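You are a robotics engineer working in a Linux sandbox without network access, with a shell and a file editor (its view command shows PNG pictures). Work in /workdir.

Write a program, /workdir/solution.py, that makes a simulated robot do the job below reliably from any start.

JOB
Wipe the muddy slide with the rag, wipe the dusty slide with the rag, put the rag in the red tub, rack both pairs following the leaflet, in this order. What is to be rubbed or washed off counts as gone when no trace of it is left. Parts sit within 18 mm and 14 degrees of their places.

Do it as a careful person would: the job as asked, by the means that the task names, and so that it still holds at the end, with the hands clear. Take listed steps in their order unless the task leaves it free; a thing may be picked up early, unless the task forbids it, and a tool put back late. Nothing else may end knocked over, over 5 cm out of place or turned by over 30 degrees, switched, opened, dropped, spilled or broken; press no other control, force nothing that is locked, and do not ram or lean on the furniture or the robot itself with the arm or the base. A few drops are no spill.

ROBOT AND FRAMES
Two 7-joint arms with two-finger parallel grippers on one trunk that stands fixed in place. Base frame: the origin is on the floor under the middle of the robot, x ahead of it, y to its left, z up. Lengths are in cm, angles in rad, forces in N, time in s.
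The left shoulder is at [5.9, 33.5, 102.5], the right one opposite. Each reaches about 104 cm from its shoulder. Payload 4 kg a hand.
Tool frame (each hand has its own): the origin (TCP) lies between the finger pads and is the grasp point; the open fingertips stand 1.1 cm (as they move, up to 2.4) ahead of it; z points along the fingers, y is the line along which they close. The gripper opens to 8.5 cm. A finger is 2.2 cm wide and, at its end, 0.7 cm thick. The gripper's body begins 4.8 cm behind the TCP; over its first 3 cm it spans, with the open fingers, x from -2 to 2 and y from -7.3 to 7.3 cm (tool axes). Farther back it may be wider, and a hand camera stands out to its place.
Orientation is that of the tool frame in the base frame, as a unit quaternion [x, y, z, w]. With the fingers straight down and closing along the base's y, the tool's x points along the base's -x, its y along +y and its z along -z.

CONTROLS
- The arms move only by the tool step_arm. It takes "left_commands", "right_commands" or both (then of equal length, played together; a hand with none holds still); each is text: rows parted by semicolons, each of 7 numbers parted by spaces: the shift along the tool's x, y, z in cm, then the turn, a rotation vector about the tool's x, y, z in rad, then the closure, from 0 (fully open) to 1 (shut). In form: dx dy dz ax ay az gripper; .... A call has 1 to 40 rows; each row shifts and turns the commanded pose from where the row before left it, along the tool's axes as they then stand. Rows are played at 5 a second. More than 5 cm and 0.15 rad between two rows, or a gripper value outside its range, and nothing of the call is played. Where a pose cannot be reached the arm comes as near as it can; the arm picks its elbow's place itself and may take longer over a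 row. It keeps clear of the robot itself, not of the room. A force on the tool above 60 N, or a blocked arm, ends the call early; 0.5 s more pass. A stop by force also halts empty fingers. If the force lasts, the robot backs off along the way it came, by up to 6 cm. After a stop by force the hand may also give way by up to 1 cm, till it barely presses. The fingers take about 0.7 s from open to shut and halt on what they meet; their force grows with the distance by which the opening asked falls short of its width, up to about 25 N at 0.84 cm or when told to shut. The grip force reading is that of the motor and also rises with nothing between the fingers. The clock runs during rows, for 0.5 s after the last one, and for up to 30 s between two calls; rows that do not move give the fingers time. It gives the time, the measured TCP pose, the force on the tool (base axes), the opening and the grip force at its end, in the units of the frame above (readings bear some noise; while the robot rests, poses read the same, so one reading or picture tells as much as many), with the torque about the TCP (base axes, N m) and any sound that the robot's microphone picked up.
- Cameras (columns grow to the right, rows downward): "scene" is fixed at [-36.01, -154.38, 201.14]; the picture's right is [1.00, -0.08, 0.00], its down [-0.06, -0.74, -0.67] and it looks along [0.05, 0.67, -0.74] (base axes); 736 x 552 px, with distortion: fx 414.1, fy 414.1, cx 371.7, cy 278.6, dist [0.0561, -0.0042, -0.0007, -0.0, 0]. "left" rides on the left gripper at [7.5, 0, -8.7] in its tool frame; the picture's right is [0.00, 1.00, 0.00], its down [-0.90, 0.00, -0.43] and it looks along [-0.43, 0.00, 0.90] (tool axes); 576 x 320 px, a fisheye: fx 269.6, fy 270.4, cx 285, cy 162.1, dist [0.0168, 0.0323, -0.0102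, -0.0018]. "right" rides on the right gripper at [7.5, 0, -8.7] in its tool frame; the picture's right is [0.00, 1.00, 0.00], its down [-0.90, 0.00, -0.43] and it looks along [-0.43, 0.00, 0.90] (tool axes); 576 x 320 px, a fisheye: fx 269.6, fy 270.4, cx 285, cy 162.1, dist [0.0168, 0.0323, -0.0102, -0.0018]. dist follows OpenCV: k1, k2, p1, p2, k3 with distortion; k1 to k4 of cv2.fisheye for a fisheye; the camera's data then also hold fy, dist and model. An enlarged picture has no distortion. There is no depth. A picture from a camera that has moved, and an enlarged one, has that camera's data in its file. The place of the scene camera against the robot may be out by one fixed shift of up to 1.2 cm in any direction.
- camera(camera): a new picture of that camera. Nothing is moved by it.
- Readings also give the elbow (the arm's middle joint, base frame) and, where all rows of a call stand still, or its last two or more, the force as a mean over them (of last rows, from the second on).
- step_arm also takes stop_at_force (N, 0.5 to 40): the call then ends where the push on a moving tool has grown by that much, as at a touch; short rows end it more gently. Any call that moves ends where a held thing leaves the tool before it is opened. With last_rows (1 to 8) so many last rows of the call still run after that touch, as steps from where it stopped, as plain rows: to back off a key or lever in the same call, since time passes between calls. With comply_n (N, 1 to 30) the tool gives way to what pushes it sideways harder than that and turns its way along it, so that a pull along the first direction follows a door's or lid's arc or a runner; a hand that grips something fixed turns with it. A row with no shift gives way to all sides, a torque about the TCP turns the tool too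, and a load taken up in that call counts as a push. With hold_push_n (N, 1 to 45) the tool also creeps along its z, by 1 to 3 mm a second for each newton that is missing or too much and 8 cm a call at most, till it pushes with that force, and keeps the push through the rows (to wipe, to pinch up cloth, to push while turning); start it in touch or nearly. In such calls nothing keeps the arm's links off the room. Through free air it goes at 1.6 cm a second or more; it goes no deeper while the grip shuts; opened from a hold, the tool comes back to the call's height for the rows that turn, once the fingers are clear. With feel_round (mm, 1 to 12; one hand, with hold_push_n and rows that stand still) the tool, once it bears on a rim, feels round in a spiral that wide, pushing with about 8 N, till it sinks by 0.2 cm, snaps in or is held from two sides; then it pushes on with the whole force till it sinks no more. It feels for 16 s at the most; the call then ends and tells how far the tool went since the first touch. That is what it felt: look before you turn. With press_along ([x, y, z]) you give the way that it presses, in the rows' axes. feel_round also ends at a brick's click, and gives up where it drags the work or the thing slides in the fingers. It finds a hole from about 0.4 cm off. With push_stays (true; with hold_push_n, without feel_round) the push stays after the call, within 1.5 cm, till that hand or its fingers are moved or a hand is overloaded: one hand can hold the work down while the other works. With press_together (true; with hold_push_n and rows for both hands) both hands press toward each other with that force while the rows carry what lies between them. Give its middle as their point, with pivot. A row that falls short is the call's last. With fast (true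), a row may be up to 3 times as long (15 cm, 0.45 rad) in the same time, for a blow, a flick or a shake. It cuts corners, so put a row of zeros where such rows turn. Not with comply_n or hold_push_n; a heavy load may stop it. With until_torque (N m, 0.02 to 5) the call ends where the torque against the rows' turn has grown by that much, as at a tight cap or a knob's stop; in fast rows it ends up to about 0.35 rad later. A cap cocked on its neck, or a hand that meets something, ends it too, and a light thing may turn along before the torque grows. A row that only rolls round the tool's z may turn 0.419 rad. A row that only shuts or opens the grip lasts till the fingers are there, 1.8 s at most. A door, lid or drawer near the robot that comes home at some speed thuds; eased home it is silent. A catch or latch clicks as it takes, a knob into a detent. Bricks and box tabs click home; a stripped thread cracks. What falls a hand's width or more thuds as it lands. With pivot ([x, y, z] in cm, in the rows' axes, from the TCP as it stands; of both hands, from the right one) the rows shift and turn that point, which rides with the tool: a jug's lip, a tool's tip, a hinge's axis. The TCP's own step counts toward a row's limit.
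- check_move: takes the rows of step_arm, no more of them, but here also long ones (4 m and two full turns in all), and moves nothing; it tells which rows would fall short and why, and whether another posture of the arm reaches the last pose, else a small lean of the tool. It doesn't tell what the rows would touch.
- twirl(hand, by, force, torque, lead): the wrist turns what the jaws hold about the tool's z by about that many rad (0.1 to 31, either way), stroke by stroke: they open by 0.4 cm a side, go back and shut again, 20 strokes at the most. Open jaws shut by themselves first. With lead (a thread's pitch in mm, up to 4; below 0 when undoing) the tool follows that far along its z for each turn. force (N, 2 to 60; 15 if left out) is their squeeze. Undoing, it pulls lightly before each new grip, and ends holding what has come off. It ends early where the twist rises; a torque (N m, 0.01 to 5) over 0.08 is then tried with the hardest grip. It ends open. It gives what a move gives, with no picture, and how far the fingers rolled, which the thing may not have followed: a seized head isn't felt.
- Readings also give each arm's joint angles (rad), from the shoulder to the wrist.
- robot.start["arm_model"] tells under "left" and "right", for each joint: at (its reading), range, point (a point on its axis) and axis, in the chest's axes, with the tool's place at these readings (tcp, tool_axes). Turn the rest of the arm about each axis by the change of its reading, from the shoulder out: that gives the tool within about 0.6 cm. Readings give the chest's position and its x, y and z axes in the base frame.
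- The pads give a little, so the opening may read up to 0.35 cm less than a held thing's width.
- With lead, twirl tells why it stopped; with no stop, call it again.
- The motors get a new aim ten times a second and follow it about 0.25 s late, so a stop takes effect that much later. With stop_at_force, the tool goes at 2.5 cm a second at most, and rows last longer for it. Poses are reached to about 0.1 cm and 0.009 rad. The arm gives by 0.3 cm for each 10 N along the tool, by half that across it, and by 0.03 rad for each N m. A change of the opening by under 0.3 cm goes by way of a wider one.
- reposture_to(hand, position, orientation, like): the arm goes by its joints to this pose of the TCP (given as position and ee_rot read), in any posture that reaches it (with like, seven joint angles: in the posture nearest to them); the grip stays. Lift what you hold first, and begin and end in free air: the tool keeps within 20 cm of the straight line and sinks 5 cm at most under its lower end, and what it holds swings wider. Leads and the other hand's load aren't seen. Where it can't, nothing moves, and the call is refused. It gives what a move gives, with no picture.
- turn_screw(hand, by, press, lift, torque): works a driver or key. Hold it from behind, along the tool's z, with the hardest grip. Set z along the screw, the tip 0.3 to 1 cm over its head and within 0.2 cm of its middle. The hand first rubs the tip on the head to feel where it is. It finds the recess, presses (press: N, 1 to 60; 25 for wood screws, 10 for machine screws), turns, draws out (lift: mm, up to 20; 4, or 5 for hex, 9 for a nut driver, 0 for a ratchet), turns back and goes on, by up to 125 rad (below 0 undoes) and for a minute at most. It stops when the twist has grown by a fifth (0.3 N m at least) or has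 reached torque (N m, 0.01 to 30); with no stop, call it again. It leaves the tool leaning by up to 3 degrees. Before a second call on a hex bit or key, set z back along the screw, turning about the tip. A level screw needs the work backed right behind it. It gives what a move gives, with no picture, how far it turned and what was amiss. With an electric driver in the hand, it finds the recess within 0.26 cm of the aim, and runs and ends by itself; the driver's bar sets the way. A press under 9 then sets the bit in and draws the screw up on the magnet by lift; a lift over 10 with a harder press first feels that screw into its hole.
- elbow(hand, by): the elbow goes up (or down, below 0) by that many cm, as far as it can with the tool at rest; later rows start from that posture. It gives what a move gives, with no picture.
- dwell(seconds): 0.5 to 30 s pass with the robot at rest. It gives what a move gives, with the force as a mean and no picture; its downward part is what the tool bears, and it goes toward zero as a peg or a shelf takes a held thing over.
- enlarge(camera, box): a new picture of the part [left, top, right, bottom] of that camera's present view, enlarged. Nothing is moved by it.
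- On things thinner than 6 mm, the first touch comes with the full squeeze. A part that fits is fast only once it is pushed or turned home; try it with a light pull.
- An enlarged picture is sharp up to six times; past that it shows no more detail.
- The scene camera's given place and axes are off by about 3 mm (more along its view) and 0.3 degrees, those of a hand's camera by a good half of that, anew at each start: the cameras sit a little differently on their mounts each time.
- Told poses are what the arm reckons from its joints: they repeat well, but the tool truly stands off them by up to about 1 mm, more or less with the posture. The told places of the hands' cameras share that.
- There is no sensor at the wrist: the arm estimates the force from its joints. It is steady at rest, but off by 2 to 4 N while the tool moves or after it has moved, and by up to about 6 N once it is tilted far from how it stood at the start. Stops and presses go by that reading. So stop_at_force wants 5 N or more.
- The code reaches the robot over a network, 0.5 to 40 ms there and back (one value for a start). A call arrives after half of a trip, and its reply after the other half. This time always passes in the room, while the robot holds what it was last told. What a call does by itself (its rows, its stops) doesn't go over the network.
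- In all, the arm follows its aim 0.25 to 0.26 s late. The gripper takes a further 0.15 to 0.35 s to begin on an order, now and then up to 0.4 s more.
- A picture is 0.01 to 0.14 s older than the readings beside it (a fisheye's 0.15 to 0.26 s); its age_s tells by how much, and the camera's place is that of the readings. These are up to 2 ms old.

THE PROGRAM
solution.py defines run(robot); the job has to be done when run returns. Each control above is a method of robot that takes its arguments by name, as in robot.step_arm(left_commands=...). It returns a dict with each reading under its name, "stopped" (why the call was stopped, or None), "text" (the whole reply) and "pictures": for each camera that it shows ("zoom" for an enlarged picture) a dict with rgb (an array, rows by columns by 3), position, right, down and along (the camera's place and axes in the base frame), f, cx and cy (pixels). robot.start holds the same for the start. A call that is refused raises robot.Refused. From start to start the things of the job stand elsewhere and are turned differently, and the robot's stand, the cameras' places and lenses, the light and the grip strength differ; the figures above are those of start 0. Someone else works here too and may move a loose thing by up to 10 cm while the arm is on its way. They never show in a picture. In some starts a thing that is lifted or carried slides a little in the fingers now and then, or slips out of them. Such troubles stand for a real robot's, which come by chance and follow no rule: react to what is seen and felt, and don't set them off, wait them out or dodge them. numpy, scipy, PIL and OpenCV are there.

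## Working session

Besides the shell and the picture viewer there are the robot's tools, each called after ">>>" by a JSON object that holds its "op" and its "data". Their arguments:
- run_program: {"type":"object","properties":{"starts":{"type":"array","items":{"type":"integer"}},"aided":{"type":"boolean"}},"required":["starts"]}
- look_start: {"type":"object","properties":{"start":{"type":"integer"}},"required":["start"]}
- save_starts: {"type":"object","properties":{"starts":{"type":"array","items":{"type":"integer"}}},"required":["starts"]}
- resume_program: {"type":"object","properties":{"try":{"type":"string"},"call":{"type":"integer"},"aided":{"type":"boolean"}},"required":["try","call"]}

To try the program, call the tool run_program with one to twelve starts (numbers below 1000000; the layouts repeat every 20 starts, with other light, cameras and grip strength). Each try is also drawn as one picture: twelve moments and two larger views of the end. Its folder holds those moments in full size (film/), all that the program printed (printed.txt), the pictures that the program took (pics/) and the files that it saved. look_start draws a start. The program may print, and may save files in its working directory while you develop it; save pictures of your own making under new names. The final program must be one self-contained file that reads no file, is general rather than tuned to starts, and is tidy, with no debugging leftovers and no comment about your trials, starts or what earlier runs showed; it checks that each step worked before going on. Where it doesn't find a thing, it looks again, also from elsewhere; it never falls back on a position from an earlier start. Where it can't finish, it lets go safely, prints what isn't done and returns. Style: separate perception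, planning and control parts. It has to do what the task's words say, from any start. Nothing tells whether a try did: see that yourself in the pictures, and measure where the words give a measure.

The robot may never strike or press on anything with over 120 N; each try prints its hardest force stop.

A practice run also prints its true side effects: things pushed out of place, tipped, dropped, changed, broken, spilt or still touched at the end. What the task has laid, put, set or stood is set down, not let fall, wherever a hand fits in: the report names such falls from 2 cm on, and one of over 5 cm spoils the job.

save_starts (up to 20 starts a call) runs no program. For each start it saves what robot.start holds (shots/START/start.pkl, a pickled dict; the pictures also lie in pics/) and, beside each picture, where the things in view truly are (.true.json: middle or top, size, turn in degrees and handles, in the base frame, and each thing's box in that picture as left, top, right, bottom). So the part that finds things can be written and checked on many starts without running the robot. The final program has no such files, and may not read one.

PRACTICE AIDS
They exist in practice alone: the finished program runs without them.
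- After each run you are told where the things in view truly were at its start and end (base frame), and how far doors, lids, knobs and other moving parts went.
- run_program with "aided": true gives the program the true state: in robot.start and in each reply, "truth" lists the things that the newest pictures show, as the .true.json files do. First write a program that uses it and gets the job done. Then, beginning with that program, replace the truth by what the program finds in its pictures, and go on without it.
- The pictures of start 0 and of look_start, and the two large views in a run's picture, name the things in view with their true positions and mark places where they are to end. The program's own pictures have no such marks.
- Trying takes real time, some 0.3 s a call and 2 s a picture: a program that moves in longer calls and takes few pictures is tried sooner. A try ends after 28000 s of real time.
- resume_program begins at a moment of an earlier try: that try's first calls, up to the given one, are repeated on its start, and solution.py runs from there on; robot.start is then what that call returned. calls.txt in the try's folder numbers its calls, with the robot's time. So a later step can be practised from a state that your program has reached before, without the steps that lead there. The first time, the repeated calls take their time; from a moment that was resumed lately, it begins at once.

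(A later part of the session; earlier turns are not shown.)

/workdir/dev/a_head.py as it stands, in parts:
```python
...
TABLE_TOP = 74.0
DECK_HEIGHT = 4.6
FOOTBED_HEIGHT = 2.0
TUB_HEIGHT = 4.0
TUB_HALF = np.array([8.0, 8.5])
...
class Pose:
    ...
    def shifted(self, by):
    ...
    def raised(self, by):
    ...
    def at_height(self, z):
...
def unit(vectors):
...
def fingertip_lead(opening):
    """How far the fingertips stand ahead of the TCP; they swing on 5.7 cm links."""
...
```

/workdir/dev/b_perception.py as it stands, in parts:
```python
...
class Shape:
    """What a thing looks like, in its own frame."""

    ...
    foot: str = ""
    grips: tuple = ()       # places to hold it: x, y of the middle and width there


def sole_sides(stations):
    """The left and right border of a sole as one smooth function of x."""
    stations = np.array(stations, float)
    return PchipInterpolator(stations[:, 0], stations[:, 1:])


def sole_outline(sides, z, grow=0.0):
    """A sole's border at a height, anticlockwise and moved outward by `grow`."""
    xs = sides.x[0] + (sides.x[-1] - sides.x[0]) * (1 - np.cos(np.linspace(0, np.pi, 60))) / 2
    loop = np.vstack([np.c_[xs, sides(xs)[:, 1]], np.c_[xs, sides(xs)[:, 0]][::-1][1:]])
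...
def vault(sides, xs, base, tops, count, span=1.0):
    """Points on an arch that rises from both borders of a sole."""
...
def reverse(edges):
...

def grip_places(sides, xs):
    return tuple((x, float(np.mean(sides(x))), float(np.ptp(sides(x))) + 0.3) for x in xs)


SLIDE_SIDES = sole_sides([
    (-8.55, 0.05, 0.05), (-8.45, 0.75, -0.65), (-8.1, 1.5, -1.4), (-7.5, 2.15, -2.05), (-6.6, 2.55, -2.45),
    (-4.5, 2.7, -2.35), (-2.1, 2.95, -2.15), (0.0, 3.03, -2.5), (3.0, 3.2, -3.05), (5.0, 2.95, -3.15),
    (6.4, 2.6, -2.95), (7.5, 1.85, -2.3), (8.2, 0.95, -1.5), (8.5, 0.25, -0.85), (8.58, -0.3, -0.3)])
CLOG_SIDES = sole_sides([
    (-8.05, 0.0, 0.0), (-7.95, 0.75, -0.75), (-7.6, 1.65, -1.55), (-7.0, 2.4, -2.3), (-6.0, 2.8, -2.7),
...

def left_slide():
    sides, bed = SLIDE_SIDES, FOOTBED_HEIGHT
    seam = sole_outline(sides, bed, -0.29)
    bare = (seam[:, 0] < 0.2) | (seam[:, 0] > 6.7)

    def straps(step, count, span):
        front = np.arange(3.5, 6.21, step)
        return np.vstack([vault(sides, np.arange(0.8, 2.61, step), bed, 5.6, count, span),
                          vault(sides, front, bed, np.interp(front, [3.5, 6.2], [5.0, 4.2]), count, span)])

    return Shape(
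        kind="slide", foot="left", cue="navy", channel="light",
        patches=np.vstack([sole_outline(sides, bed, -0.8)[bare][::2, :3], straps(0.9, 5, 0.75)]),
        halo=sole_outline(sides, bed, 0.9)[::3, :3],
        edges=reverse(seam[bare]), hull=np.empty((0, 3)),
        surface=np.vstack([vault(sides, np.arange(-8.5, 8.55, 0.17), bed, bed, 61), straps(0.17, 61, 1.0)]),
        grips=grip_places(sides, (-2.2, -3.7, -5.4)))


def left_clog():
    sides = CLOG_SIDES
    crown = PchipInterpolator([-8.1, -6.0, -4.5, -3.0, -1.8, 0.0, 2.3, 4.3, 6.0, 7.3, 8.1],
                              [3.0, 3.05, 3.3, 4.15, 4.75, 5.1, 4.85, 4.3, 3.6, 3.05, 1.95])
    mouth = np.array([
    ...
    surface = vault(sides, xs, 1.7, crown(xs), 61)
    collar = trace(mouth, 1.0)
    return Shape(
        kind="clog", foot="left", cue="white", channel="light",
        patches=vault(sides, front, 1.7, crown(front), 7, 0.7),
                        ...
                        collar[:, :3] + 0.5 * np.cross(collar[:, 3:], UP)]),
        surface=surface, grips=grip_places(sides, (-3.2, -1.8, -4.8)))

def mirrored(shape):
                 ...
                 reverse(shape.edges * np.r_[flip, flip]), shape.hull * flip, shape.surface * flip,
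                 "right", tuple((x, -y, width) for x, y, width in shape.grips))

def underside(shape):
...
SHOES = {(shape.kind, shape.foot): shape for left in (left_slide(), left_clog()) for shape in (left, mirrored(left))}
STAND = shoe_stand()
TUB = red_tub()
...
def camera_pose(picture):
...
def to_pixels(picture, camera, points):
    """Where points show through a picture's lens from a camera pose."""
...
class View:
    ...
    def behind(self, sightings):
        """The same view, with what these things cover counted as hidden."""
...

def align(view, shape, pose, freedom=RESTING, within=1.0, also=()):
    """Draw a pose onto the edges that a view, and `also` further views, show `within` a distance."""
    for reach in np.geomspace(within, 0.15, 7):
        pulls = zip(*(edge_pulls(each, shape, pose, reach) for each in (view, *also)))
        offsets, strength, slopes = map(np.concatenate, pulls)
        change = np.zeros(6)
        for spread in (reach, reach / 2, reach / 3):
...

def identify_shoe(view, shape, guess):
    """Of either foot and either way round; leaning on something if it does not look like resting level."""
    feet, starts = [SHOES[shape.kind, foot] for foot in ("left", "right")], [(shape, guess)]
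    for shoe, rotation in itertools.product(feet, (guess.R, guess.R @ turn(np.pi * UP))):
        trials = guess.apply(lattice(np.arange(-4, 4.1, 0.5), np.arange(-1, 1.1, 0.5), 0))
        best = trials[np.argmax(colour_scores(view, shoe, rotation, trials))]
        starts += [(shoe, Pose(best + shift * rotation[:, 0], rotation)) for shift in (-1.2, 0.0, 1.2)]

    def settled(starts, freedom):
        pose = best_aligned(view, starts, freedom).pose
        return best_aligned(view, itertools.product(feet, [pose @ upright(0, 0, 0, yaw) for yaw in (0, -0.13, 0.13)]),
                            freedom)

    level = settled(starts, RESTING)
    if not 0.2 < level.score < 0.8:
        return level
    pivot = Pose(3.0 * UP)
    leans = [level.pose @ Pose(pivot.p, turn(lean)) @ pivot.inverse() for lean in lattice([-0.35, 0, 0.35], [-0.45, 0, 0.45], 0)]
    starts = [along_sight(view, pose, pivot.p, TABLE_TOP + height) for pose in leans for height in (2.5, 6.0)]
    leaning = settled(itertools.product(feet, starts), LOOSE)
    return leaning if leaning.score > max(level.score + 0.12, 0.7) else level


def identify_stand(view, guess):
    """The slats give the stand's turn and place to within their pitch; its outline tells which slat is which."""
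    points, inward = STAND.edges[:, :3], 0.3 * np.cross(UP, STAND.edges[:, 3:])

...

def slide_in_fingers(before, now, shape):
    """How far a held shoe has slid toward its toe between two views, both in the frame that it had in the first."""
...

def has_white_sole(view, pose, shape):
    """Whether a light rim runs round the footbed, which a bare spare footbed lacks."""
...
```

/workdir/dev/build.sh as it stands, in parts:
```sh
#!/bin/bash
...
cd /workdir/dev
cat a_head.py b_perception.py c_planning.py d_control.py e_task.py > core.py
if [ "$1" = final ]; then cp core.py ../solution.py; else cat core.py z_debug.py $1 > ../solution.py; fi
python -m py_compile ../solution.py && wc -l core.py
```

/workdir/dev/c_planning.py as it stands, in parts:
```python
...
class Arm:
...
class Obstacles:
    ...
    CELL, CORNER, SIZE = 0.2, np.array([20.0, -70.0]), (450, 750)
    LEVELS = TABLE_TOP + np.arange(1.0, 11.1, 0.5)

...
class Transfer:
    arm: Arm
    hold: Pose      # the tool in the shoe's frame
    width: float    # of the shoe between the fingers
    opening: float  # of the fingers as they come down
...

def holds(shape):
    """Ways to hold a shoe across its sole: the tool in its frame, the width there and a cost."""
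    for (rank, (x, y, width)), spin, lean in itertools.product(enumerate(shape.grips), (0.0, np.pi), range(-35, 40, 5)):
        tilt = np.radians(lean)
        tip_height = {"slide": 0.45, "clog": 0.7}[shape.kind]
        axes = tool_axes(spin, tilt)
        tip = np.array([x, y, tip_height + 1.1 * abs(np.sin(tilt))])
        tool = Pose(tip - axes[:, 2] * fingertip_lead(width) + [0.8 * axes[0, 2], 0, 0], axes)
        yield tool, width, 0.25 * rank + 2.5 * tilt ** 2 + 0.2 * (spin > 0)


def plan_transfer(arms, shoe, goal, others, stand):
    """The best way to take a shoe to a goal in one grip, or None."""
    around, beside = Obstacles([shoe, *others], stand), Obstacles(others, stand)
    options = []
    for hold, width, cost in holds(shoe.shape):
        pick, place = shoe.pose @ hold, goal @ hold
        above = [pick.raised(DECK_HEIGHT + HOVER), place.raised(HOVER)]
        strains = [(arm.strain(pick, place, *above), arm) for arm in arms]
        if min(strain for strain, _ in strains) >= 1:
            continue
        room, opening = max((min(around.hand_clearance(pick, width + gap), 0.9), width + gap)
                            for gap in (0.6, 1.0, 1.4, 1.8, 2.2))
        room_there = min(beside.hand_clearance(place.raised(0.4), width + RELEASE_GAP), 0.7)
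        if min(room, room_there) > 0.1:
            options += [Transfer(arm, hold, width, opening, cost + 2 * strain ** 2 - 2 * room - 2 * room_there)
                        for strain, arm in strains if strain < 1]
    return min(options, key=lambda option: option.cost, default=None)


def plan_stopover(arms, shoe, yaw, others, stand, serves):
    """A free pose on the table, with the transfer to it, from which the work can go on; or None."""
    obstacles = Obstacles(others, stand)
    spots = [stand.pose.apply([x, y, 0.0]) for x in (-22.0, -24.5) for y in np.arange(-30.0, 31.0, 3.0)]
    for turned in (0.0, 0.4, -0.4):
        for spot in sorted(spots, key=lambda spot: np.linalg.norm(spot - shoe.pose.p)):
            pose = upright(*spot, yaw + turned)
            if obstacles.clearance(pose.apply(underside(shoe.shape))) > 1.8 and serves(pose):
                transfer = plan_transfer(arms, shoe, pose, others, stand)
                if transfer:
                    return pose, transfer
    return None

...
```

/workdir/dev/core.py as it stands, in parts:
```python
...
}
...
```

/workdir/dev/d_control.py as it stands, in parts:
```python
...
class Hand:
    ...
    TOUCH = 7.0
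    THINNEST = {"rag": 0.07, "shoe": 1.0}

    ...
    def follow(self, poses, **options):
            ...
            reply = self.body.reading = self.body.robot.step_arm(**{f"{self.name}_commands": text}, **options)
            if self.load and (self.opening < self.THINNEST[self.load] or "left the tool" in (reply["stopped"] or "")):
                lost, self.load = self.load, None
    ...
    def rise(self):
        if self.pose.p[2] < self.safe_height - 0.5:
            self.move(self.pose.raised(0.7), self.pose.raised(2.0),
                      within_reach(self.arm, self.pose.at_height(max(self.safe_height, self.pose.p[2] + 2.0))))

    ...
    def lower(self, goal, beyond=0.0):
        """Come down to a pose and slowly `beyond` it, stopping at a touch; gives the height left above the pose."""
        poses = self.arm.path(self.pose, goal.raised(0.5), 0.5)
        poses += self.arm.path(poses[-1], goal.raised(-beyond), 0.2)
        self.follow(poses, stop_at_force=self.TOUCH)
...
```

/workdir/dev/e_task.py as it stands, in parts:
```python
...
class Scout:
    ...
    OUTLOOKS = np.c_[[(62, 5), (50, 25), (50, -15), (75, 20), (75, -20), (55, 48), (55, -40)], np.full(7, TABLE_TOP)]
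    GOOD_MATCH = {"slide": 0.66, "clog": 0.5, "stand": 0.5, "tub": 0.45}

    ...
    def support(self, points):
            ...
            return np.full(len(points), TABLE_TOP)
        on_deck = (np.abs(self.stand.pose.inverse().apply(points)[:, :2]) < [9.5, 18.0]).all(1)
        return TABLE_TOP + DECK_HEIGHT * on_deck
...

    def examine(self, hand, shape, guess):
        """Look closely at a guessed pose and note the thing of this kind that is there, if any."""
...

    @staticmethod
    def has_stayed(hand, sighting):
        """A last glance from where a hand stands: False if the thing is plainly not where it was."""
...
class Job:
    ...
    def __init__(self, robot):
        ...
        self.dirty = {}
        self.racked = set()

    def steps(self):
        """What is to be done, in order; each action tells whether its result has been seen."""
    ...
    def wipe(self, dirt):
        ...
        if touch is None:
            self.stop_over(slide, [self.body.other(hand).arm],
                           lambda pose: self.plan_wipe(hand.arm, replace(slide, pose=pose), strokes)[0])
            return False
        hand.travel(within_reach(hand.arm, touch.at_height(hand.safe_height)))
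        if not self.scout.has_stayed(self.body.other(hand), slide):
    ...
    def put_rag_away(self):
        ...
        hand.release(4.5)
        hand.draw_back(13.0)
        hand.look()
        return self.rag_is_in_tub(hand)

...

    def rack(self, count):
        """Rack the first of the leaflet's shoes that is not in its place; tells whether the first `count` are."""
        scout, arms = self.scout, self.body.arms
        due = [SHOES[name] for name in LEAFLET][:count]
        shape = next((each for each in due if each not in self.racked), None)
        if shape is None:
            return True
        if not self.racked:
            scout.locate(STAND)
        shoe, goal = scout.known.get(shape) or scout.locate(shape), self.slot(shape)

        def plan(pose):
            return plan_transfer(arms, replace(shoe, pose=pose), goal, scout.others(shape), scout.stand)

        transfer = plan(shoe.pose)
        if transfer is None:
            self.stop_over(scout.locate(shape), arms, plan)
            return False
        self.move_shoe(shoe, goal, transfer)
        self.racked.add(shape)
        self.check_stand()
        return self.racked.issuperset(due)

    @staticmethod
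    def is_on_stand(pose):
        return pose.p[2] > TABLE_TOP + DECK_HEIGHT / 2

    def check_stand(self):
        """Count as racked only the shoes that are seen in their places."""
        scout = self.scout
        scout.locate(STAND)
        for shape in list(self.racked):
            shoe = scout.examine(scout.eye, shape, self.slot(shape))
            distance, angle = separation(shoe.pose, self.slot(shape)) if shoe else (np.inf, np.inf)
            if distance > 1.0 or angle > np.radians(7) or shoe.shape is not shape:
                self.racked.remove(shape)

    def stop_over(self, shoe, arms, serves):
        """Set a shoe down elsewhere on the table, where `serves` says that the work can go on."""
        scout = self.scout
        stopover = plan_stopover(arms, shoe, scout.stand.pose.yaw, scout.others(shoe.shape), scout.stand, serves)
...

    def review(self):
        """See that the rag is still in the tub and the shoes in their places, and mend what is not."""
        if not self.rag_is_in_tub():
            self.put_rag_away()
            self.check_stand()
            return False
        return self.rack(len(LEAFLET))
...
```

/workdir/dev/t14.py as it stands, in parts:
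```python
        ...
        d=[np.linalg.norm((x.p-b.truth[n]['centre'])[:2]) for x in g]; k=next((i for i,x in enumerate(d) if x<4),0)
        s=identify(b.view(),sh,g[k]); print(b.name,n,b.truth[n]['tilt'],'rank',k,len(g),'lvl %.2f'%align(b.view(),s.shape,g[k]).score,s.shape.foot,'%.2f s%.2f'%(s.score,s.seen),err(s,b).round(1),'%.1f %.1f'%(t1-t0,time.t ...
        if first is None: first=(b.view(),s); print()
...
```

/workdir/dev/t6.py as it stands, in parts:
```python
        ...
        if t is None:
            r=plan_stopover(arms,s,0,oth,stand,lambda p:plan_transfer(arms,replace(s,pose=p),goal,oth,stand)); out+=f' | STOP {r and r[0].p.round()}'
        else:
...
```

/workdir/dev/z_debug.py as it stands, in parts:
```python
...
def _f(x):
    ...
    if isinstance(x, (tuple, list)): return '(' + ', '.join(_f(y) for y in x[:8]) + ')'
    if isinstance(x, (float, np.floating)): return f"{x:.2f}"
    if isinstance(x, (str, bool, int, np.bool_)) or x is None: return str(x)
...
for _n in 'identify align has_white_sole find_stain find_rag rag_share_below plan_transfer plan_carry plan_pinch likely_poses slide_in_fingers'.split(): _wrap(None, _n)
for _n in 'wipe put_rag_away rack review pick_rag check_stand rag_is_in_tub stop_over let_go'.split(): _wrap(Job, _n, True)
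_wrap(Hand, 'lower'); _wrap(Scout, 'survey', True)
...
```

```bash
cd /workdir/dev && python - <<'EOF'
s=open('b_perception.py').read()
a=s.index('SLIDE_SIDES = sole_sides(['); b=s.index('CLOG_SIDES = ')
s=s[:a]+'''SLIDE_SIDES = sole_sides([
    (-8.5, 0.05, 0.05), (-8.4, 0.73, -0.63), (-8.05, 1.47, -1.38), (-7.45, 2.13, -2.02), (-6.55, 2.5, -2.4),
    (-4.45, 2.64, -2.3), (-2.1, 2.88, -2.07), (0.0, 2.98, -2.4), (3.0, 3.2, -3.05), (5.0, 2.95, -3.15),
    (6.4, 2.65, -2.98), (7.5, 1.87, -2.38), (8.2, 0.95, -1.6), (8.48, 0.2, -0.9), (8.56, -0.3, -0.3)])
'''+s[b:]
a=s.index('def left_slide():'); b=s.index('def left_clog():')
s=s[:a]+'''def left_slide():
    sides, bed = SLIDE_SIDES, FOOTBED_HEIGHT
    seam = sole_outline(sides, bed - 0.05, -0.29)
    bare = (seam[:, 0] < 0.2) | (seam[:, 0] > 6.7)

    def straps(xs, count, span):
        return vault(sides, xs, bed, np.interp(xs, [0.6, 6.1], [5.6, 4.15]), count, span)

    edges = [reverse(seam[bare])]
    for stitches in (straps([3.72], 9, 0.75), straps([5.69], 9, 0.75)):
        edges += [trace(stitches + [0.21, 0, 0], 0.5), trace(stitches[::-1] - [0.21, 0, 0], 0.5)]
    return Shape(
        kind="slide", foot="left", cue="navy", channel="light",
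        patches=np.vstack([sole_outline(sides, bed, -0.8)[bare][::2, :3],
                           straps([0.8, 1.4, 2.0, 3.4, 4.3, 4.7, 5.1], 5, 0.75)]),
        halo=sole_outline(sides, bed, 0.9)[::3, :3],
        edges=np.vstack(edges), hull=np.empty((0, 3)),
        surface=np.vstack([vault(sides, np.arange(-8.45, 8.55, 0.17), bed, bed, 61),
                           straps(np.r_[0.6:2.31:0.17, 3.35:6.1:0.17], 61, 1.0)]),
        grips=grip_places(sides, (-2.2, -3.7, -5.4)))


'''+s[b:]
a=s.index('def identify_shoe('); b=s.index('def identify_stand(')
s=s[:a]+'''def identify_shoe(view, shape, guess):
    """Of either foot and either way round; leaning on something if it does not look like resting level."""
    feet, starts, pivot = [SHOES[shape.kind, foot] for foot in ("left", "right")], [(shape, guess)], Pose(3.0 * UP)
    for shoe, rotation in itertools.product(feet, (guess.R, guess.R @ turn(np.pi * UP))):
        trials = guess.apply(lattice(np.arange(-4, 4.1, 0.5), np.arange(-1, 1.1, 0.5), 0))
        best = trials[np.argmax(colour_scores(view, shoe, rotation, trials))]
        starts += [(shoe, Pose(best + shift * rotation[:, 0], rotation)) for shift in (-1.2, 0.0, 1.2)]

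    def settled(starts, freedom):
        pose = best_aligned(view, starts, freedom).pose
        turned = [pose @ upright(0, 0, 0, yaw) for yaw in (0, -0.13, 0.13)]
        return best_aligned(view, itertools.product(feet, turned), freedom)

    level = settled(starts, RESTING)
    level = align(view, level.shape, level.pose, LEVEL, within=0.6)
    level.pose = along_sight(view, level.pose, pivot.p, guess.p[2])
    if guess.slope < 0.02 and not 0.2 < level.score < 0.85:
        return level
    leans = [level.pose @ Pose(pivot.p, turn(lean)) @ pivot.inverse()
             for lean in lattice([-0.35, 0, 0.35], [-0.45, 0, 0.45], 0)]
    starts = [guess, *(along_sight(view, pose, pivot.p, TABLE_TOP + height) for pose in leans for height in (2.5, 6))]
    leaning = settled(itertools.product(feet, starts), LOOSE)
    return leaning if guess.slope >= 0.02 or leaning.score > max(level.score + 0.12, 0.7) else level


'''+s[b:]
s=s.replace('''def align(view, shape, pose, freedom=RESTING, within=1.0, also=()):
    """Draw a pose onto the edges that a view, and `also` further views, show `within` a distance."""
    for reach in np.geomspace(within, 0.15, 7):
        pulls = zip(*(edge_pulls(each, shape, pose, reach) for each in (view, *also)))
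        offsets, strength, slopes = map(np.concatenate, pulls)
''','''def align(view, shape, pose, freedom=RESTING, within=1.0):
    """Draw a pose onto the edges that a view shows `within` a distance."""
    for reach in np.geomspace(within, 0.15, 7):
        offsets, strength, slopes = edge_pulls(view, shape, pose, reach)
''')
a=s.index('def has_white_sole('); b=s.index('# ----',a)
s=s[:a]+'''def has_white_sole(view, slide):
    """Whether a light rim runs round the footbed, which a bare spare footbed lacks."""
    seam = slide.shape.edges[slide.shape.edges[:, 2] <= FOOTBED_HEIGHT]

    def outside(name, offset):
        return view.sample(name, slide.pose.apply(seam[:, :3] - offset * np.cross(seam[:, 3:], UP)))

    clear = outside("clear", 0.0) > 0.99
    rim = np.max([outside("light", offset) for offset in (0.12, 0.22, 0.32)], axis=0)
    return clear.sum() > 10 and np.median((rim - outside("light", 0.75))[clear]) > 0.03


'''+s[b:]
open('b_perception.py','w').write(s)
EOF
./build.sh
cat > t15.py <<'EOF'
from off import *
np.set_printoptions(suppress=True,linewidth=200)
n=0; R={}; rng=np.random.default_rng(0)
for p in pics(sys.argv[1]):
    s=p.subject()
    if not s or ' ' not in s or not ('examine' in p.why or p.m['why'][-2:]==['DEV','look']): continue
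    t=p.truth[s]; pc=p.m['pic']
    if np.linalg.norm(to_pixels(pc,camera_pose(pc),np.array(t['centre']))-288)>90: continue
    lean=t['tilt']>3; n+=1
    if not lean and n%int(sys.argv[2]): continue
    v=p.view(); g=p.pose(s); g=along_sight(v,g,2.7*UP,support_of(p.pose('stand'))(g.p[None])[0]); g=nudged(g,rng.uniform(-1,1,6)*[.8,.5,0,0,0,.1])
    t0=time.time(); b=identify(v,shape_of(s),g); dt=time.time()-t0; e=err(b,p)
    if lean or b.score<.82 or b.pose.slope>.01 or b.shape is not shape_of(s) or np.abs(e[:2]).max()>.55: print(p.name,s,t['tilt'],'%.2f s%.2f'%(b.score,b.seen),b.shape.foot,e.round(1),'ppc %.0f %.1fs'%(v.pixels_per_cm(g.p),dt))
    if not lean: R.setdefault(s.split()[1],[]).append([b.score,*e[[0,1,3]]])
for k,v in R.items(): print(k,len(v)); print(np.percentile(v,[0,5,25,50,75,95,100],axis=0).T.round(2))
EOF
python t15.py '010_*' 2
```

```text
1496 core.py
010_start1:13 left slide 0 0.81 s1.00 left [-0.   0.3 -0.  -0.2  0. ] ppc 23 1.0s
010_start12:92 left clog 26 0.96 s1.00 left [0.1 0.1 0.  0.1 0.5] ppc 18 1.3s
010_start12:95 left clog 26 0.94 s1.00 left [ 0.2  0.1  0.3 -0.2  0.6] ppc 18 1.3s
010_start12:98 left clog 26 0.97 s1.00 left [ 0.   0.1  0.1 -0.2  0.6] ppc 18 1.3s
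010_start12:101 left clog 26 0.93 s1.00 left [ 0.1 -0.   0.3 -0.1  0.4] ppc 14 1.3s
010_start12:104 left clog 26 0.94 s1.00 left [ 0.1  0.1  0.3 -0.   1. ] ppc 15 1.1s
010_start12:108 left clog 26 0.94 s1.00 left [-0.   0.1  0.1  0.3  0.2] ppc 18 1.3s
010_start2:11 right slide 0 0.73 s0.67 right [-0.  -0.   0.  -0.5  0. ] ppc 22 0.9s
010_start2:84 left clog 21 0.95 s1.00 left [ 0.2 -0.   0.1 -0.   0.5] ppc 19 1.3s
010_start2:87 left clog 21 0.94 s1.00 left [ 0.2 -0.1  0.2 -0.4  0.5] ppc 18 1.2s
010_start2:90 left clog 21 0.96 s1.00 left [ 0.2 -0.   0.1 -0.4  0.6] ppc 18 1.3s
010_start2:93 left clog 21 0.95 s1.00 left [ 0.1  0.   0.2 -0.2  0.2] ppc 18 1.2s
010_start2:99 left clog 21 0.93 s1.00 left [ 0.1 -0.1  0.2 -0.4  0.3] ppc 17 1.2s
010_start4:11 left slide 0 0.81 s1.00 left [-0.2  0.1 -0.   0.2  0. ] ppc 24 1.0s
010_start4:189 right clog 31 0.94 s1.00 right [-0.1  0.1 -0.1 -0.7 -0.3] ppc 18 0.8s
010_start4:192 right clog 31 0.91 s1.00 right [-0.1  0.1 -0.  -0.4  0. ] ppc 17 0.7s
010_start4:196 right clog 31 0.98 s1.00 right [-0.   0.1  0.1 -0.5  0.2] ppc 17 0.7s
010_start4:199 right clog 31 0.94 s1.00 right [-0.   0.1 -0.  -0.6 -0.5] ppc 18 1.2s
010_start4:202 right clog 31 0.97 s1.00 right [-0.   0.1  0.  -0.4 -0.3] ppc 17 1.2s
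010_start4:205 right clog 31 0.91 s1.00 right [-0.1  0.2 -0.  -0.5 -0.3] ppc 17 1.2s
010_start7:58 right slide 24 0.88 s1.00 right [ 0.   0.   0.   0.  -0.5] ppc 18 0.4s
010_start7:61 right slide 24 0.92 s1.00 right [ 0.   0.2  0.   0.1 -0.6] ppc 17 0.4s
010_start7:64 right slide 24 0.87 s1.00 right [ 0.   0.  -0.  -0.  -0.4] ppc 18 0.5s
010_start7:67 right slide 24 0.78 s1.00 right [ 0.  -0.  -0.1 -0.1  0. ] ppc 16 0.5s
010_start7:70 right slide 24 0.92 s1.00 right [ 0.   0.1  0.   0.1 -0.3] ppc 16 0.6s
010_start7:74 right slide 24 0.89 s1.00 right [0.1 0.  0.1 0.5 0.3] ppc 18 0.4s
010_start9:60 right slide 29 0.96 s1.00 right [ 0.2 -0.  -0.3  0.   0.1] ppc 17 0.4s
010_start9:63 right slide 29 0.98 s1.00 right [ 0.2 -0.1 -0.3 -0.2  0.3] ppc 16 0.4s
010_start9:66 right slide 29 0.73 s1.00 right [ -1.   -1.2  -6.   -1.7 -11. ] ppc 16 0.4s
010_start9:69 right slide 29 0.99 s1.00 right [ 0.3  0.1 -0.4 -0.1 -0.6] ppc 14 0.5s
010_start9:72 right slide 29 0.94 s1.00 right [ 0.1  0.  -0.3  0.1  0.3] ppc 13 0.4s
010_start9:75 right slide 29 0.86 s1.00 right [ 0.2 -0.1 -0.3 -0.1  0.8] ppc 17 0.4s
slide 44
[[ 0.73  0.81  0.89  0.9   0.92  0.94  0.98]
 [-0.22 -0.19 -0.14 -0.05  0.06  0.17  0.33]
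 [-0.37 -0.34 -0.14 -0.    0.08  0.21  0.35]
 [-0.71 -0.47 -0.38 -0.06  0.17  0.39  0.49]]
clog 26
[[ 0.84  0.92  0.94  0.95  0.95  0.99  1.  ]
 [-0.21 -0.19 -0.08  0.01  0.03  0.12  0.23]
 [-0.24 -0.17 -0.08  0.    0.06  0.24  0.33]
 [-0.48 -0.44 -0.28 -0.18  0.27  0.42  0.6 ]]
```

```bash
cd /workdir/dev && python - <<'EOF'
s=open('b_perception.py').read()
s=s.replace('''    starts = [guess, *(along_sight(view, pose, pivot.p, TABLE_TOP + height) for pose in leans for height in (2.5, 6))]
    leaning = settled(itertools.product(feet, starts), LOOSE)
    return leaning if guess.slope >= 0.02 or leaning.score > max(level.score + 0.12, 0.7) else level
''','''    starts = [along_sight(view, pose, pivot.p, TABLE_TOP + height) for pose in leans for height in (1.5, 4.5, 7.5)]
    leaning = settled(itertools.product(feet, [guess, *starts]), LOOSE)
    return leaning if guess.slope >= 0.02 or leaning.score > max(level.score + 0.12, 0.74) else level
''')
s=s.replace('''    grips: tuple = ()       # places to hold it: x, y of the middle and width there
''','''    grips: tuple = ()


@dataclass(eq=False)
class Grip:
    """A place at which a shoe can be held."""

    tips: np.ndarray    # the point between the fingertips
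    spin: float         # 0 where the fingers close across the shoe
    width: float
    cost: float
''')
s=s.replace('''def grip_places(sides, xs):
    return tuple((x, float(np.mean(sides(x))), float(np.ptp(sides(x))) + 0.3) for x in xs)
''','''def sole_grips(sides, xs, height):
    return [Grip(np.array([x, np.mean(sides(x)), height]), 0.0, np.ptp(sides(x)) + 0.3, 0.25 * rank)
            for rank, x in enumerate(xs)]
''')
s=s.replace('''        grips=grip_places(sides, (-2.2, -3.7, -5.4)))''','''        grips=(*sole_grips(sides, (-2.2, -3.7, -5.4), 0.45), by_straps))''')
s=s.replace('''    return Shape(
        kind="slide"''','''    by_straps = Grip(np.array([3.35, 0.1, 2.7]), np.pi / 2, 5.5, 4.0)
    return Shape(
        kind="slide"''')
s=s.replace('''        surface=surface, grips=grip_places(sides, (-3.2, -1.8, -4.8)))''','''        surface=surface, grips=(*sole_grips(sides, (-3.2, -1.8, -4.8), 0.7), *by_wall))''')
s=s.replace('''    collar = trace(mouth, 1.0)
''','''    collar = trace(mouth, 1.0)
    by_wall = [Grip(np.array([-2.8, y, 2.4]), 0.0, 0.6, 4.0) for y in (-2.13, 2.75)]
''')
s=s.replace('''"right", tuple((x, -y, width) for x, y, width in shape.grips))''','''"right", tuple(replace(grip, tips=grip.tips * flip) for grip in shape.grips))''')
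open('b_perception.py','w').write(s)

s=open('c_planning.py').read()
s=s.replace("LEVELS = TABLE_TOP + np.arange(1.0, 11.1, 0.5)","LEVELS = TABLE_TOP + np.arange(1.0, 15.1, 0.5)")
a=s.index('def holds(shape):'); b=s.index('def plan_stopover')
s=s[:a]+'''def holds(shape):
    """Ways to hold a shoe: the tool in its frame, the width there and a cost."""
    for grip, spin, tilt in itertools.product(shape.grips, (0.0, np.pi), np.radians(range(-35, 40, 5))):
        axes = tool_axes(grip.spin + spin, tilt)
        tips = grip.tips + 0.8 * axes[:, 2] * [1, 1, 0] + 1.1 * abs(np.sin(tilt)) * UP
        yield Pose(tips - axes[:, 2] * fingertip_lead(grip.width), axes), grip.width, grip.cost + 0.2 * (spin > 0)


def plan_transfer(arms, shoe, goal, others, stand):
    """The best way to take a shoe to a goal in one grip, or None."""
    obstacles, options = Obstacles(others, stand), []
    if obstacles.clearance(goal.raised(1.5).apply(underside(shoe.shape))) < 0.1:
        return None
    for hold, width, cost in holds(shoe.shape):
        hold = hold.raised(1.3 * abs(shoe.pose.R[2, 1]))
        pick, place = shoe.pose @ hold, goal @ hold
        above = [pick.at_height(TABLE_TOP + 15.0), place.raised(HOVER)]
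        strains = [(arm.strain(pick, place, *above), arm) for arm in arms]
        if min(strain for strain, _ in strains) >= 1:
            continue
        room, opening = max((min(obstacles.hand_clearance(pick, width + gap), gap / 2, 0.9), width + gap)
                            for gap in (0.6, 1.0, 1.4, 1.8, 2.2))
        room_there = min(obstacles.hand_clearance(place.raised(0.4), width + RELEASE_GAP), 0.7)
        if min(room, room_there) > 0.1:
            cost += 2.5 * (2 + pick.R[2, 2] + place.R[2, 2]) - 2 * room - 2 * room_there
            options += [Transfer(arm, hold, width, opening, cost + 2 * strain ** 2)
                        for strain, arm in strains if strain < 1]
    return min(options, key=lambda option: option.cost, default=None)


def approach(tool, distance):
    """The pose from which the fingers come down on a place without moving along the line on which they close."""
    return tool.shifted(distance * unit(UP - tool.R[:, 1] * tool.R[2, 1]))


def way_out(shoe, stand):
    """The shift that draws a shoe out from under the stand's deck."""
    points = (stand.pose.inverse() @ shoe.pose).apply(shoe.shape.surface)
    low = points[(points[:, 2] < DECK_HEIGHT) & (np.abs(points[:, 1]) < DECK_HALF[1])]
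    return -max(low[:, 0].max(initial=-np.inf) + DECK_HALF[0] + 0.7, 0.0) * stand.pose.R[:, 0]


'''+s[b:]
open('c_planning.py','w').write(s)
s=open('a_head.py').read()
s=s.replace("DECK_HEIGHT = 4.6\n","DECK_HEIGHT = 4.6\nDECK_HALF = np.array([9.5, 18.0])\n")
open('a_head.py','w').write(s)
EOF
./build.sh && python t6.py
```

```text
1522 core.py
 0 | l s0 t20 g1.8 h[8] 7/8 0.0 | l s0 t30 g2.2 h[12] 14/17 0.0 | STOP [59.  4. 74.] | r s180 t15 g2.2 h[6, 8] 6/34 0.7 2.6s
 1 | l s0 t10 g2.2 h[8] 7/9 0.0 | r s0 t25 g1.8 h[13] 7/8 0.0 | r s0 t5 g2.2 h[4, 8] 6/33 0.5 | r s180 t20 g2.2 h[7, 8] 6/36 0.8 2.2s
 2 | l s0 t5 g1.8 h[8] 7/8 0.0 | l s0 t0 g2.2 h[13] 7/9 0.1 | l s180 t15 g2.2 h[6, 8] 6/35 0.3 | r s0 t5 g2.2 h[4, 8] 6/33 0.1 2.2s
 3 | l s0 t10 g1.8 h[8] 7/8 0.0 | r s0 t30 g1.8 h[13] 7/8 0.0 | l s180 t15 g2.2 h[6, 8] 6/36 0.2 | r s180 t15 g2.2 h[6, 8] 6/33 0.4 2.2s
 4 | l s0 t0 g2.2 h[8] 7/9 0.0 | r s0 t15 g1.4 h[13] 7/9 0.0 | r s0 t5 g2.2 h[4, 8] 6/33 0.0 | l s0 t15 g2.2 h[6, 8] 6/34 0.0 2.5s
 5 | l s0 t-5 g1.8 h[8] 7/8 0.0 | r s0 t15 g2.2 h[13] 6/8 0.0 | r s0 t5 g2.2 h[4, 8] 6/33 0.0 | l s0 t15 g2.2 h[6, 8] 6/34 0.0 2.3s
 6 | l s0 t-10 g1.8 h[8] 7/8 0.0 | l s0 t-5 g2.2 h[13] 7/8 0.0 | l s180 t15 g2.2 h[6, 8] 6/35 0.7 | l s0 t5 g2.2 h[4, 8] 6/32 0.0 2.2s
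 7 | l s0 t5 g1.8 h[8] 7/8 0.0 | l s0 t5 g2.2 h[13] 8/8 0.2 | l s180 t15 g2.2 h[6, 8] 6/35 0.3 | r s180 t15 g2.2 h[6, 8] 6/35 0.3 2.1s
 8 | l s0 t0 g2.2 h[8] 7/8 0.0 | l s0 t-5 g2.2 h[13] 7/11 0.3 | l s180 t15 g2.2 h[6, 8] 6/35 0.5 | l s0 t10 g2.2 h[5, 8] 6/33 0.0 2.2s
 9 | l s0 t5 g1.4 h[8] 8/9 0.0 | l s0 t5 g2.2 h[13] 8/8 0.0 | l s180 t15 g2.2 h[6, 8] 6/35 0.6 | l s180 t15 g2.2 h[6, 8] 6/34 0.3 2.1s
10 | l s0 t0 g1.8 h[8] 8/9 0.0 | l s0 t-5 g2.2 h[3, 13] 8/34 0.3 | l s180 t15 g2.2 h[6, 8] 6/34 0.5 | l s0 t10 g2.2 h[5, 8] 6/33 0.1 2.2s
11 | l s0 t5 g1.4 h[8] 7/8 0.0 | l s0 t5 g2.2 h[11] 6/10 0.2 | r s0 t10 g2.2 h[5, 8] 6/33 0.1 | r s0 t-5 g2.2 h[3, 8] 6/33 0.3 2.2s
12 | l s0 t5 g1.8 h[8] 7/8 0.0 | l s0 t0 g2.2 h[13] 7/11 0.2 | l s180 t15 g2.2 h[6, 8] 6/35 0.6 | l s180 t15 g2.2 h[6, 8] 6/34 0.3 2.2s
13 | l s0 t0 g2.2 h[8] 7/8 0.0 | l s0 t-5 g1.8 h[13] 7/9 0.1 | l s180 t15 g2.2 h[6, 8] 6/34 0.7 | l s180 t15 g2.2 h[6, 8] 6/35 0.3 2.3s
14 | l s0 t5 g2.2 h[8] 7/8 0.0 | r s0 t20 g2.2 h[13] 7/8 0.1 | l s180 t15 g2.2 h[6, 8] 6/36 0.1 | r s180 t20 g2.2 h[7, 8] 6/36 0.7 2.2s
15 | l s0 t10 g2.2 h[8] 7/9 0.0 | l s0 t15 g2.2 h[14] 10/12 0.0 | l s180 t15 g2.2 h[6, 8] 6/35 0.2 | r s180 t20 g2.2 h[7, 8] 6/36 0.6 2.2s
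16 | l s0 t10 g2.2 h[8] 7/9 0.0 | r s0 t30 g1.8 h[13] 7/8 0.0 | l s180 t15 g2.2 h[6, 8] 6/35 0.2 | r s180 t20 g2.2 h[7, 8] 6/36 0.6 2.5s
17 | l s0 t5 g1.8 h[8] 7/8 0.0 | l s0 t5 g1.4 h[13] 7/8 0.2 | l s180 t15 g2.2 h[6, 8] 6/34 0.3 | r s180 t15 g2.2 h[6, 8] 6/34 0.3 2.4s
18 | l s0 t10 g1.8 h[8] 7/8 0.0 | l s0 t10 g1.8 h[13] 8/8 0.3 | l s180 t15 g2.2 h[6, 8] 6/35 0.2 | r s0 t10 g2.2 h[5, 8] 6/33 0.3 2.5s
19 | l s0 t0 g1.4 h[8] 7/8 0.0 | l s0 t0 g2.2 h[3, 13] 8/32 0.0 | l s180 t15 g2.2 h[6, 8] 6/35 0.7 | l s0 t5 g2.2 h[4, 8] 6/33 0.2 2.3s
```

```bash
cd /workdir/dev && python - <<'EOF'
s=open('e_task.py').read()
s=s.replace('''GOOD_MATCH = {"slide": 0.66, "clog": 0.5, "stand": 0.5, "tub": 0.45}''','''GOOD_MATCH = {"slide": 0.64, "clog": 0.62, "stand": 0.5, "tub": 0.45}''')
s=s.replace("< [9.5, 18.0]).all(1)","< DECK_HALF).all(1)")
a=s.index('    def examine('); b=s.index('    @staticmethod\n    def has_stayed')
s=s[:a]+'''    def shoes_near(self, place, distance):
        return [each for each in self.others() if each.shape.foot and np.linalg.norm(each.pose.p - place) < distance]

    def examine(self, hand, shape, guess):
        """Look closely at a guessed pose and note the thing of this kind that is there, if any."""
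        view = hand.look(guess.apply(np.vstack([shape.surface[::9], shape.halo])))
        if view is None:
            return None
        sighting = identify(view.behind(self.others()) if shape is STAND else view, shape, guess)
        if sighting.score < self.GOOD_MATCH[shape.kind] or sighting.seen < (0.4 if shape.foot else 0.15):
            return None
        if shape.kind == "slide" and not has_white_sole(view, sighting):
            return None
        rivals = [each for each in self.shoes_near(sighting.pose.p, 3.0) if each.shape is not sighting.shape]
        for rival in rivals if shape.foot else ():
            if align(view, rival.shape, rival.pose).score > sighting.score:
                return None
            del self.known[rival.shape]
        self.known[sighting.shape] = sighting
        return sighting

    def scan(self, hand, shapes, centre, radius):
        """Seek things about a place from where a hand stands; gives those that were found."""
        view, found = hand.look(), set()
        for kind in dict.fromkeys(shape.kind for shape in shapes):
            wanted = [shape for shape in shapes if shape.kind == kind]
            support = self.support if wanted[0].foot else lambda points: TABLE_TOP
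            for guess in likely_poses(view, wanted[0], centre, radius, support)[:4]:
                sighting = None if found.issuperset(wanted) else self.examine(hand, wanted[0], guess)
                if sighting:
                    found = (found | {sighting.shape}) & set(self.known)
        return found

    def survey(self, shapes):
        """Search the table from one outlook after the other."""
        found, missing = set(), shapes
        for outlook in self.OUTLOOKS:
            for hand in self.vantages(outlook, self.FAR, count=1):
                found |= self.scan(hand, missing, outlook, 40.0)
                missing = [shape for shape in shapes if shape not in found or shape not in self.known]
                if not missing:
                    return
        raise Setback("could not find the " + ", the ".join(shape.name for shape in missing))

    def glimpse(self, hand, last):
        """Seek a thing where it was last seen and round about, from where a hand stands."""
        sighting = self.examine(hand, last.shape, last.pose)
        if (sighting and sighting.shape is last.shape) or last.shape in self.scan(hand, [last.shape], last.pose.p, 16):
            return self.known[last.shape]
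        return None

    def locate(self, shape, hand=None, spin=0.0):
        """See anew, from straight above, where a thing is; if it has moved, the shoes beside it too."""
        before = self.known.get(shape)
        for _ in range(4):
            if shape not in self.known:
                self.survey([shape])
            last = self.known[shape]
            eyes = self.vantages(last.pose.p + 3 * UP, self.NEAR if shape.foot else self.MIDDLE, hand, spin, 2)
            sighting = next(filter(None, (self.glimpse(eye, last) for eye in eyes)), None)
            if sighting is None:
                self.survey([shape])
            elif separation(sighting.pose, last.pose)[0] < 4:
                if before is None or separation(sighting.pose, before.pose)[0] > 1.2:
                    for neighbour in self.shoes_near(sighting.pose.p, 20.0):
                        if neighbour is not sighting:
                            self.glimpse(self.eye, neighbour)
                return sighting
        raise Setback(f"could not get a good look at the {shape.name}")

'''+s[b:]
a=s.index('    def rack('); b=s.index('    def review(')
s=s[:a]+'''    def rack(self, count):
        """Move one of the leaflet's first `count` shoes toward its place; tells whether all of them are there."""
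        scout, arms = self.scout, self.body.arms
        due = [SHOES[name] for name in LEAFLET][:count]
        for shape in SHOES.values():
            if shape not in scout.known:
                scout.locate(shape)
        if self.racked is None:
            self.check_stand()
        astray = sorted((scout.known[shape] for shape in due if shape not in self.racked and shape in scout.known),
                        key=lambda shoe: -round(shoe.pose.p[2]))

        def plan(shoe, pose):
            return plan_transfer(arms, replace(shoe, pose=pose), self.slot(shoe.shape), scout.others(shoe.shape),
                                 scout.stand)

        for shoe in astray:
            transfer = plan(shoe, shoe.pose) or self.plan_detour(shoe, arms, partial(plan, shoe))
            if transfer:
                self.move_shoe(shoe, transfer)
                self.check_stand()
                break
            scout.locate(shoe.shape)
        else:
            if astray:
                raise Setback(f"found no way to move the {astray[0].shape.name}")
        return self.racked.issuperset(due)

    def check_stand(self):
        """Count as racked only the shoes that are seen in their places."""
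        scout = self.scout
        scout.locate(STAND)
        self.racked = set()
        for last in [each for each in scout.others() if is_on_stand(each.pose)]:
            shoe = scout.glimpse(scout.eye, last)
            distance, angle = separation(shoe.pose, self.slot(last.shape)) if shoe else (np.inf, np.inf)
            if distance < 1.0 and angle < np.radians(7):
                self.racked.add(last.shape)

    def plan_detour(self, shoe, arms, serves):
        return plan_stopover(arms, shoe, self.scout.others(shoe.shape), self.scout.stand, serves)

    def move_shoe(self, planned, transfer):
        scout, shape, hold, goal = self.scout, planned.shape, transfer.hold, transfer.goal
        hand = self.body.hands[transfer.arm.name]
        shoe = scout.locate(shape, hand, (planned.pose @ hold).yaw)
        distance, angle = separation(shoe.pose, planned.pose)
        if distance > 1.2 or angle > 0.15:
            raise Setback(f"the {shape.name} has moved")
        lifted = (shoe.pose @ hold).raised(0.3)
        free = lifted.shifted(way_out(shoe, scout.stand))
        short = goal @ Pose([-2.0 * is_on_stand(goal), 0.0, 0.0]) @ hold
        route = plan_carry(hand.arm, shape, hold, free, short, Obstacles(scout.others(shape), scout.stand))
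        self.body.make_way(hand, goal @ hold)
        self.grasp(hand, shoe, transfer)
        grasped = hand.look().in_frame(hand.pose @ hold.inverse())
        del scout.known[shape]
        self.racked = None
        hand.move(lifted, free, free.raised(0.7), free.raised(2.0), *route)
        view = hand.look()
        hold = hold.shifted(-slide_in_fingers(grasped, view.in_frame(hand.pose @ hold.inverse()), shape, hold))
        if is_on_stand(goal):
            goal = scout.stand_shift(view) @ goal
        hand.move((goal @ hold).at_height(hand.pose.p[2]))
        if hand.lower(goal @ hold, beyond=1.0) > 1.3:
            hand.move(hand.pose.at_height(route[-1].p[2]), *route[::-1])
            raise Setback(f"the {shape.name} met something on its way down")
        hand.release(hand.opening + RELEASE_GAP)
        scout.known[shape] = replace(shoe, pose=goal)
        hand.rise()

    def grasp(self, hand, shoe, transfer):
        pick = shoe.pose @ transfer.hold
        hand.closure = 1 - transfer.opening / FULL_OPENING
        hand.travel(approach(pick, HOVER))
        if hand.lower(approach(pick, 4.5)) > 0.5 or not self.scout.has_stayed(hand, shoe):
            raise Setback(f"the {shoe.shape.name} has moved")
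        if hand.lower(pick) > 0.5:
            raise Setback("the fingers met something on their way down")
        hand.set_fingers(0.0)
        if abs(hand.opening - transfer.width) > 0.7 or hand.opening < hand.EMPTY:
            hand.release(transfer.opening)
            raise Setback(f"the fingers did not close on the {shoe.shape.name} as they should")
        hand.load = "shoe"

'''+s[b:]
s=s.replace("self.racked = set()\n\n    def steps","self.racked = None  # the shoes seen in their places; None till the stand has been looked at again\n\n    def steps")
s=s.replace('''            self.stop_over(slide, [self.body.other(hand).arm],
                           lambda pose: self.plan_wipe(hand.arm, replace(slide, pose=pose), strokes)[0])
            return False
''','''            transfer = self.plan_detour(slide, [self.body.other(hand).arm],
                                        lambda pose: self.plan_wipe(hand.arm, replace(slide, pose=pose), strokes)[0])
            if transfer is None:
                raise Setback("the slide is out of reach")
            self.move_shoe(slide, transfer)
            return False
''')
s=s.replace('''            self.put_rag_away()
            self.check_stand()
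            return False''','''            self.racked = None
            self.put_rag_away()
            return False''')
s=s.replace('''        hand.draw_back(13.0)
        hand.look()
''','''        hand.draw_back(13.0)
''')
open('e_task.py','w').write(s)

s=open('d_control.py').read()
s=s.replace('''    THINNEST = {"rag": 0.07, "shoe": 1.0}''','''    EMPTY = 0.07''').replace("self.THINNEST[self.load]","self.EMPTY")
s=s.replace('''        poses = self.arm.path(self.pose, goal.raised(0.5), 0.5)
        poses += self.arm.path(poses[-1], goal.raised(-beyond), 0.2)''','''        poses = self.arm.path(self.pose, approach(goal, 0.5), 0.5)
        poses += self.arm.path(poses[-1], approach(goal, -beyond), 0.2)''')
s=s.replace('''            self.move(self.pose.raised(0.7), self.pose.raised(2.0),
                      within_reach(self.arm, self.pose.at_height(max(self.safe_height, self.pose.p[2] + 2.0))))''','''            clear = approach(self.pose, 3.0)
            self.move(approach(self.pose, 0.7), clear,
                      within_reach(self.arm, clear.at_height(max(self.safe_height, clear.p[2]))))''')
open('d_control.py','w').write(s)

s=open('c_planning.py').read()
s=s.replace('''    arm: Arm
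    hold: Pose ''','''    arm: Arm
    goal: Pose      # of the shoe
    hold: Pose ''').replace("Transfer(arm, hold, width","Transfer(arm, goal, hold, width")
s=s.replace('''def plan_stopover(arms, shoe, yaw, others, stand, serves):
    """A free pose on the table, with the transfer to it, from which the work can go on; or None."""''','''def plan_stopover(arms, shoe, others, stand, serves):
    """The transfer to a free pose on the table from which `serves` says that the work can go on; or None."""''')
s=s.replace("upright(*spot, yaw + turned)","upright(*spot, stand.pose.yaw + turned)").replace("return pose, transfer\n","return transfer\n")
s=s.replace('''def holds(shape):''','''def is_on_stand(pose):
    return pose.p[2] > TABLE_TOP + DECK_HEIGHT / 2


def holds(shape):''')
open('c_planning.py','w').write(s)

s=open('b_perception.py').read()
s=s.replace('''    grips: tuple = ()

''','''    grips: tuple = ()

    @property
    def name(self):
        return f"{self.foot} {self.kind}".strip()

''',1)
a=s.index('def slide_in_fingers('); b=s.index('def has_white_sole')
s=s[:a]+'''def slide_in_fingers(before, now, shape, hold):
    """How far a held shoe has slid along the pads between two views, both in the frame that it had in the first."""
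    points = np.vstack([shape.surface, shape.hull])
    points = points[np.argsort(np.linalg.norm(points - before.camera.p, axis=1))]
    points = points[np.unique(before.project(points) // 4, axis=0, return_index=True)[1]]
    points = points[before.sample("clear", points) > 0.99]
    pattern = unit(before.sample("texture", points))
    axes = np.array([np.cross(hold.R[:, 1], UP), hold.R[:, 1], UP])
    shifts = lattice(np.arange(-2.5, 2.55, 0.1), [-0.15, 0.0, 0.15], [0.0, -0.3, -0.6])
    likeness = np.array([pattern @ unit(now.sample("texture", points + shift)) for shift in shifts @ axes])
    best = np.argmax(likeness - 0.05 * np.abs(shifts).sum(1))
    return axes[0] * (shifts[best, 0] if likeness[best] > 0.22 else 0.0)


'''+s[b:]
open('b_perception.py','w').write(s)
s=open('z_debug.py').read()
s=s.replace("    if isinstance(x, (float, np.floating))","    if isinstance(x, np.ndarray) and x.size < 7: return str(x.round(2))\n    if isinstance(x, (float, np.floating))").replace("stop_over let_go","plan_detour let_go")
open('z_debug.py','w').write(s)
s=open('t6.py').read()
s=s.replace("plan_stopover(arms,s,0,oth","plan_stopover(arms,s,oth").replace("r[0].p.round()","r.goal.p.round()")
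open('t6.py','w').write(s)
EOF
cat > x_grips.py <<'EOF'

# ---- test hook: only the fallback grips for the first move of each shoe
_holds = holds
def holds(shape):
    for h in _holds(shape):
        if h[2] > 3 or not _S.get('alt'): yield h
def DEV(job):
    job.body.unfold(); sc = job.scout; sc.survey([STAND, TUB, *SHOES.values()])
    for i, kf in enumerate(LEAFLET):
        _S['alt'] = True
        for attempt in range(5):
            try:
                job.recover()
                done = job.rack(i + 1); t = _S['truth'][f'{kf[1]} {kf[0]}']
                print(kf, _S['alt'], done, sc.stand.pose.inverse().apply(t['centre']).round(1), t['yaw'], t['tilt'])
                if done: break
                _S['alt'] = False
            except Setback as e:
                print(kf, e)
                if 'moved' not in str(e): _S['alt'] = False
    job.steps = lambda: []
EOF
./build.sh x_grips.py && python t6.py | head -3
```

```text
1552 core.py
 0 | l s0 t20 g1.8 h[8] 7/8 0.0 | l s0 t30 g2.2 h[12] 14/17 0.0 | STOP [59.  4. 74.] | r s180 t15 g2.2 h[6, 8] 6/34 0.7 2.5s
 1 | l s0 t10 g2.2 h[8] 7/9 0.0 | r s0 t25 g1.8 h[13] 7/8 0.0 | r s0 t5 g2.2 h[4, 8] 6/33 0.5 | r s180 t20 g2.2 h[7, 8] 6/36 0.8 2.1s
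 2 | l s0 t5 g1.8 h[8] 7/8 0.0 | l s0 t0 g2.2 h[13] 7/9 0.1 | l s180 t15 g2.2 h[6, 8] 6/35 0.3 | r s0 t5 g2.2 h[4, 8] 6/33 0.1 2.2s
```

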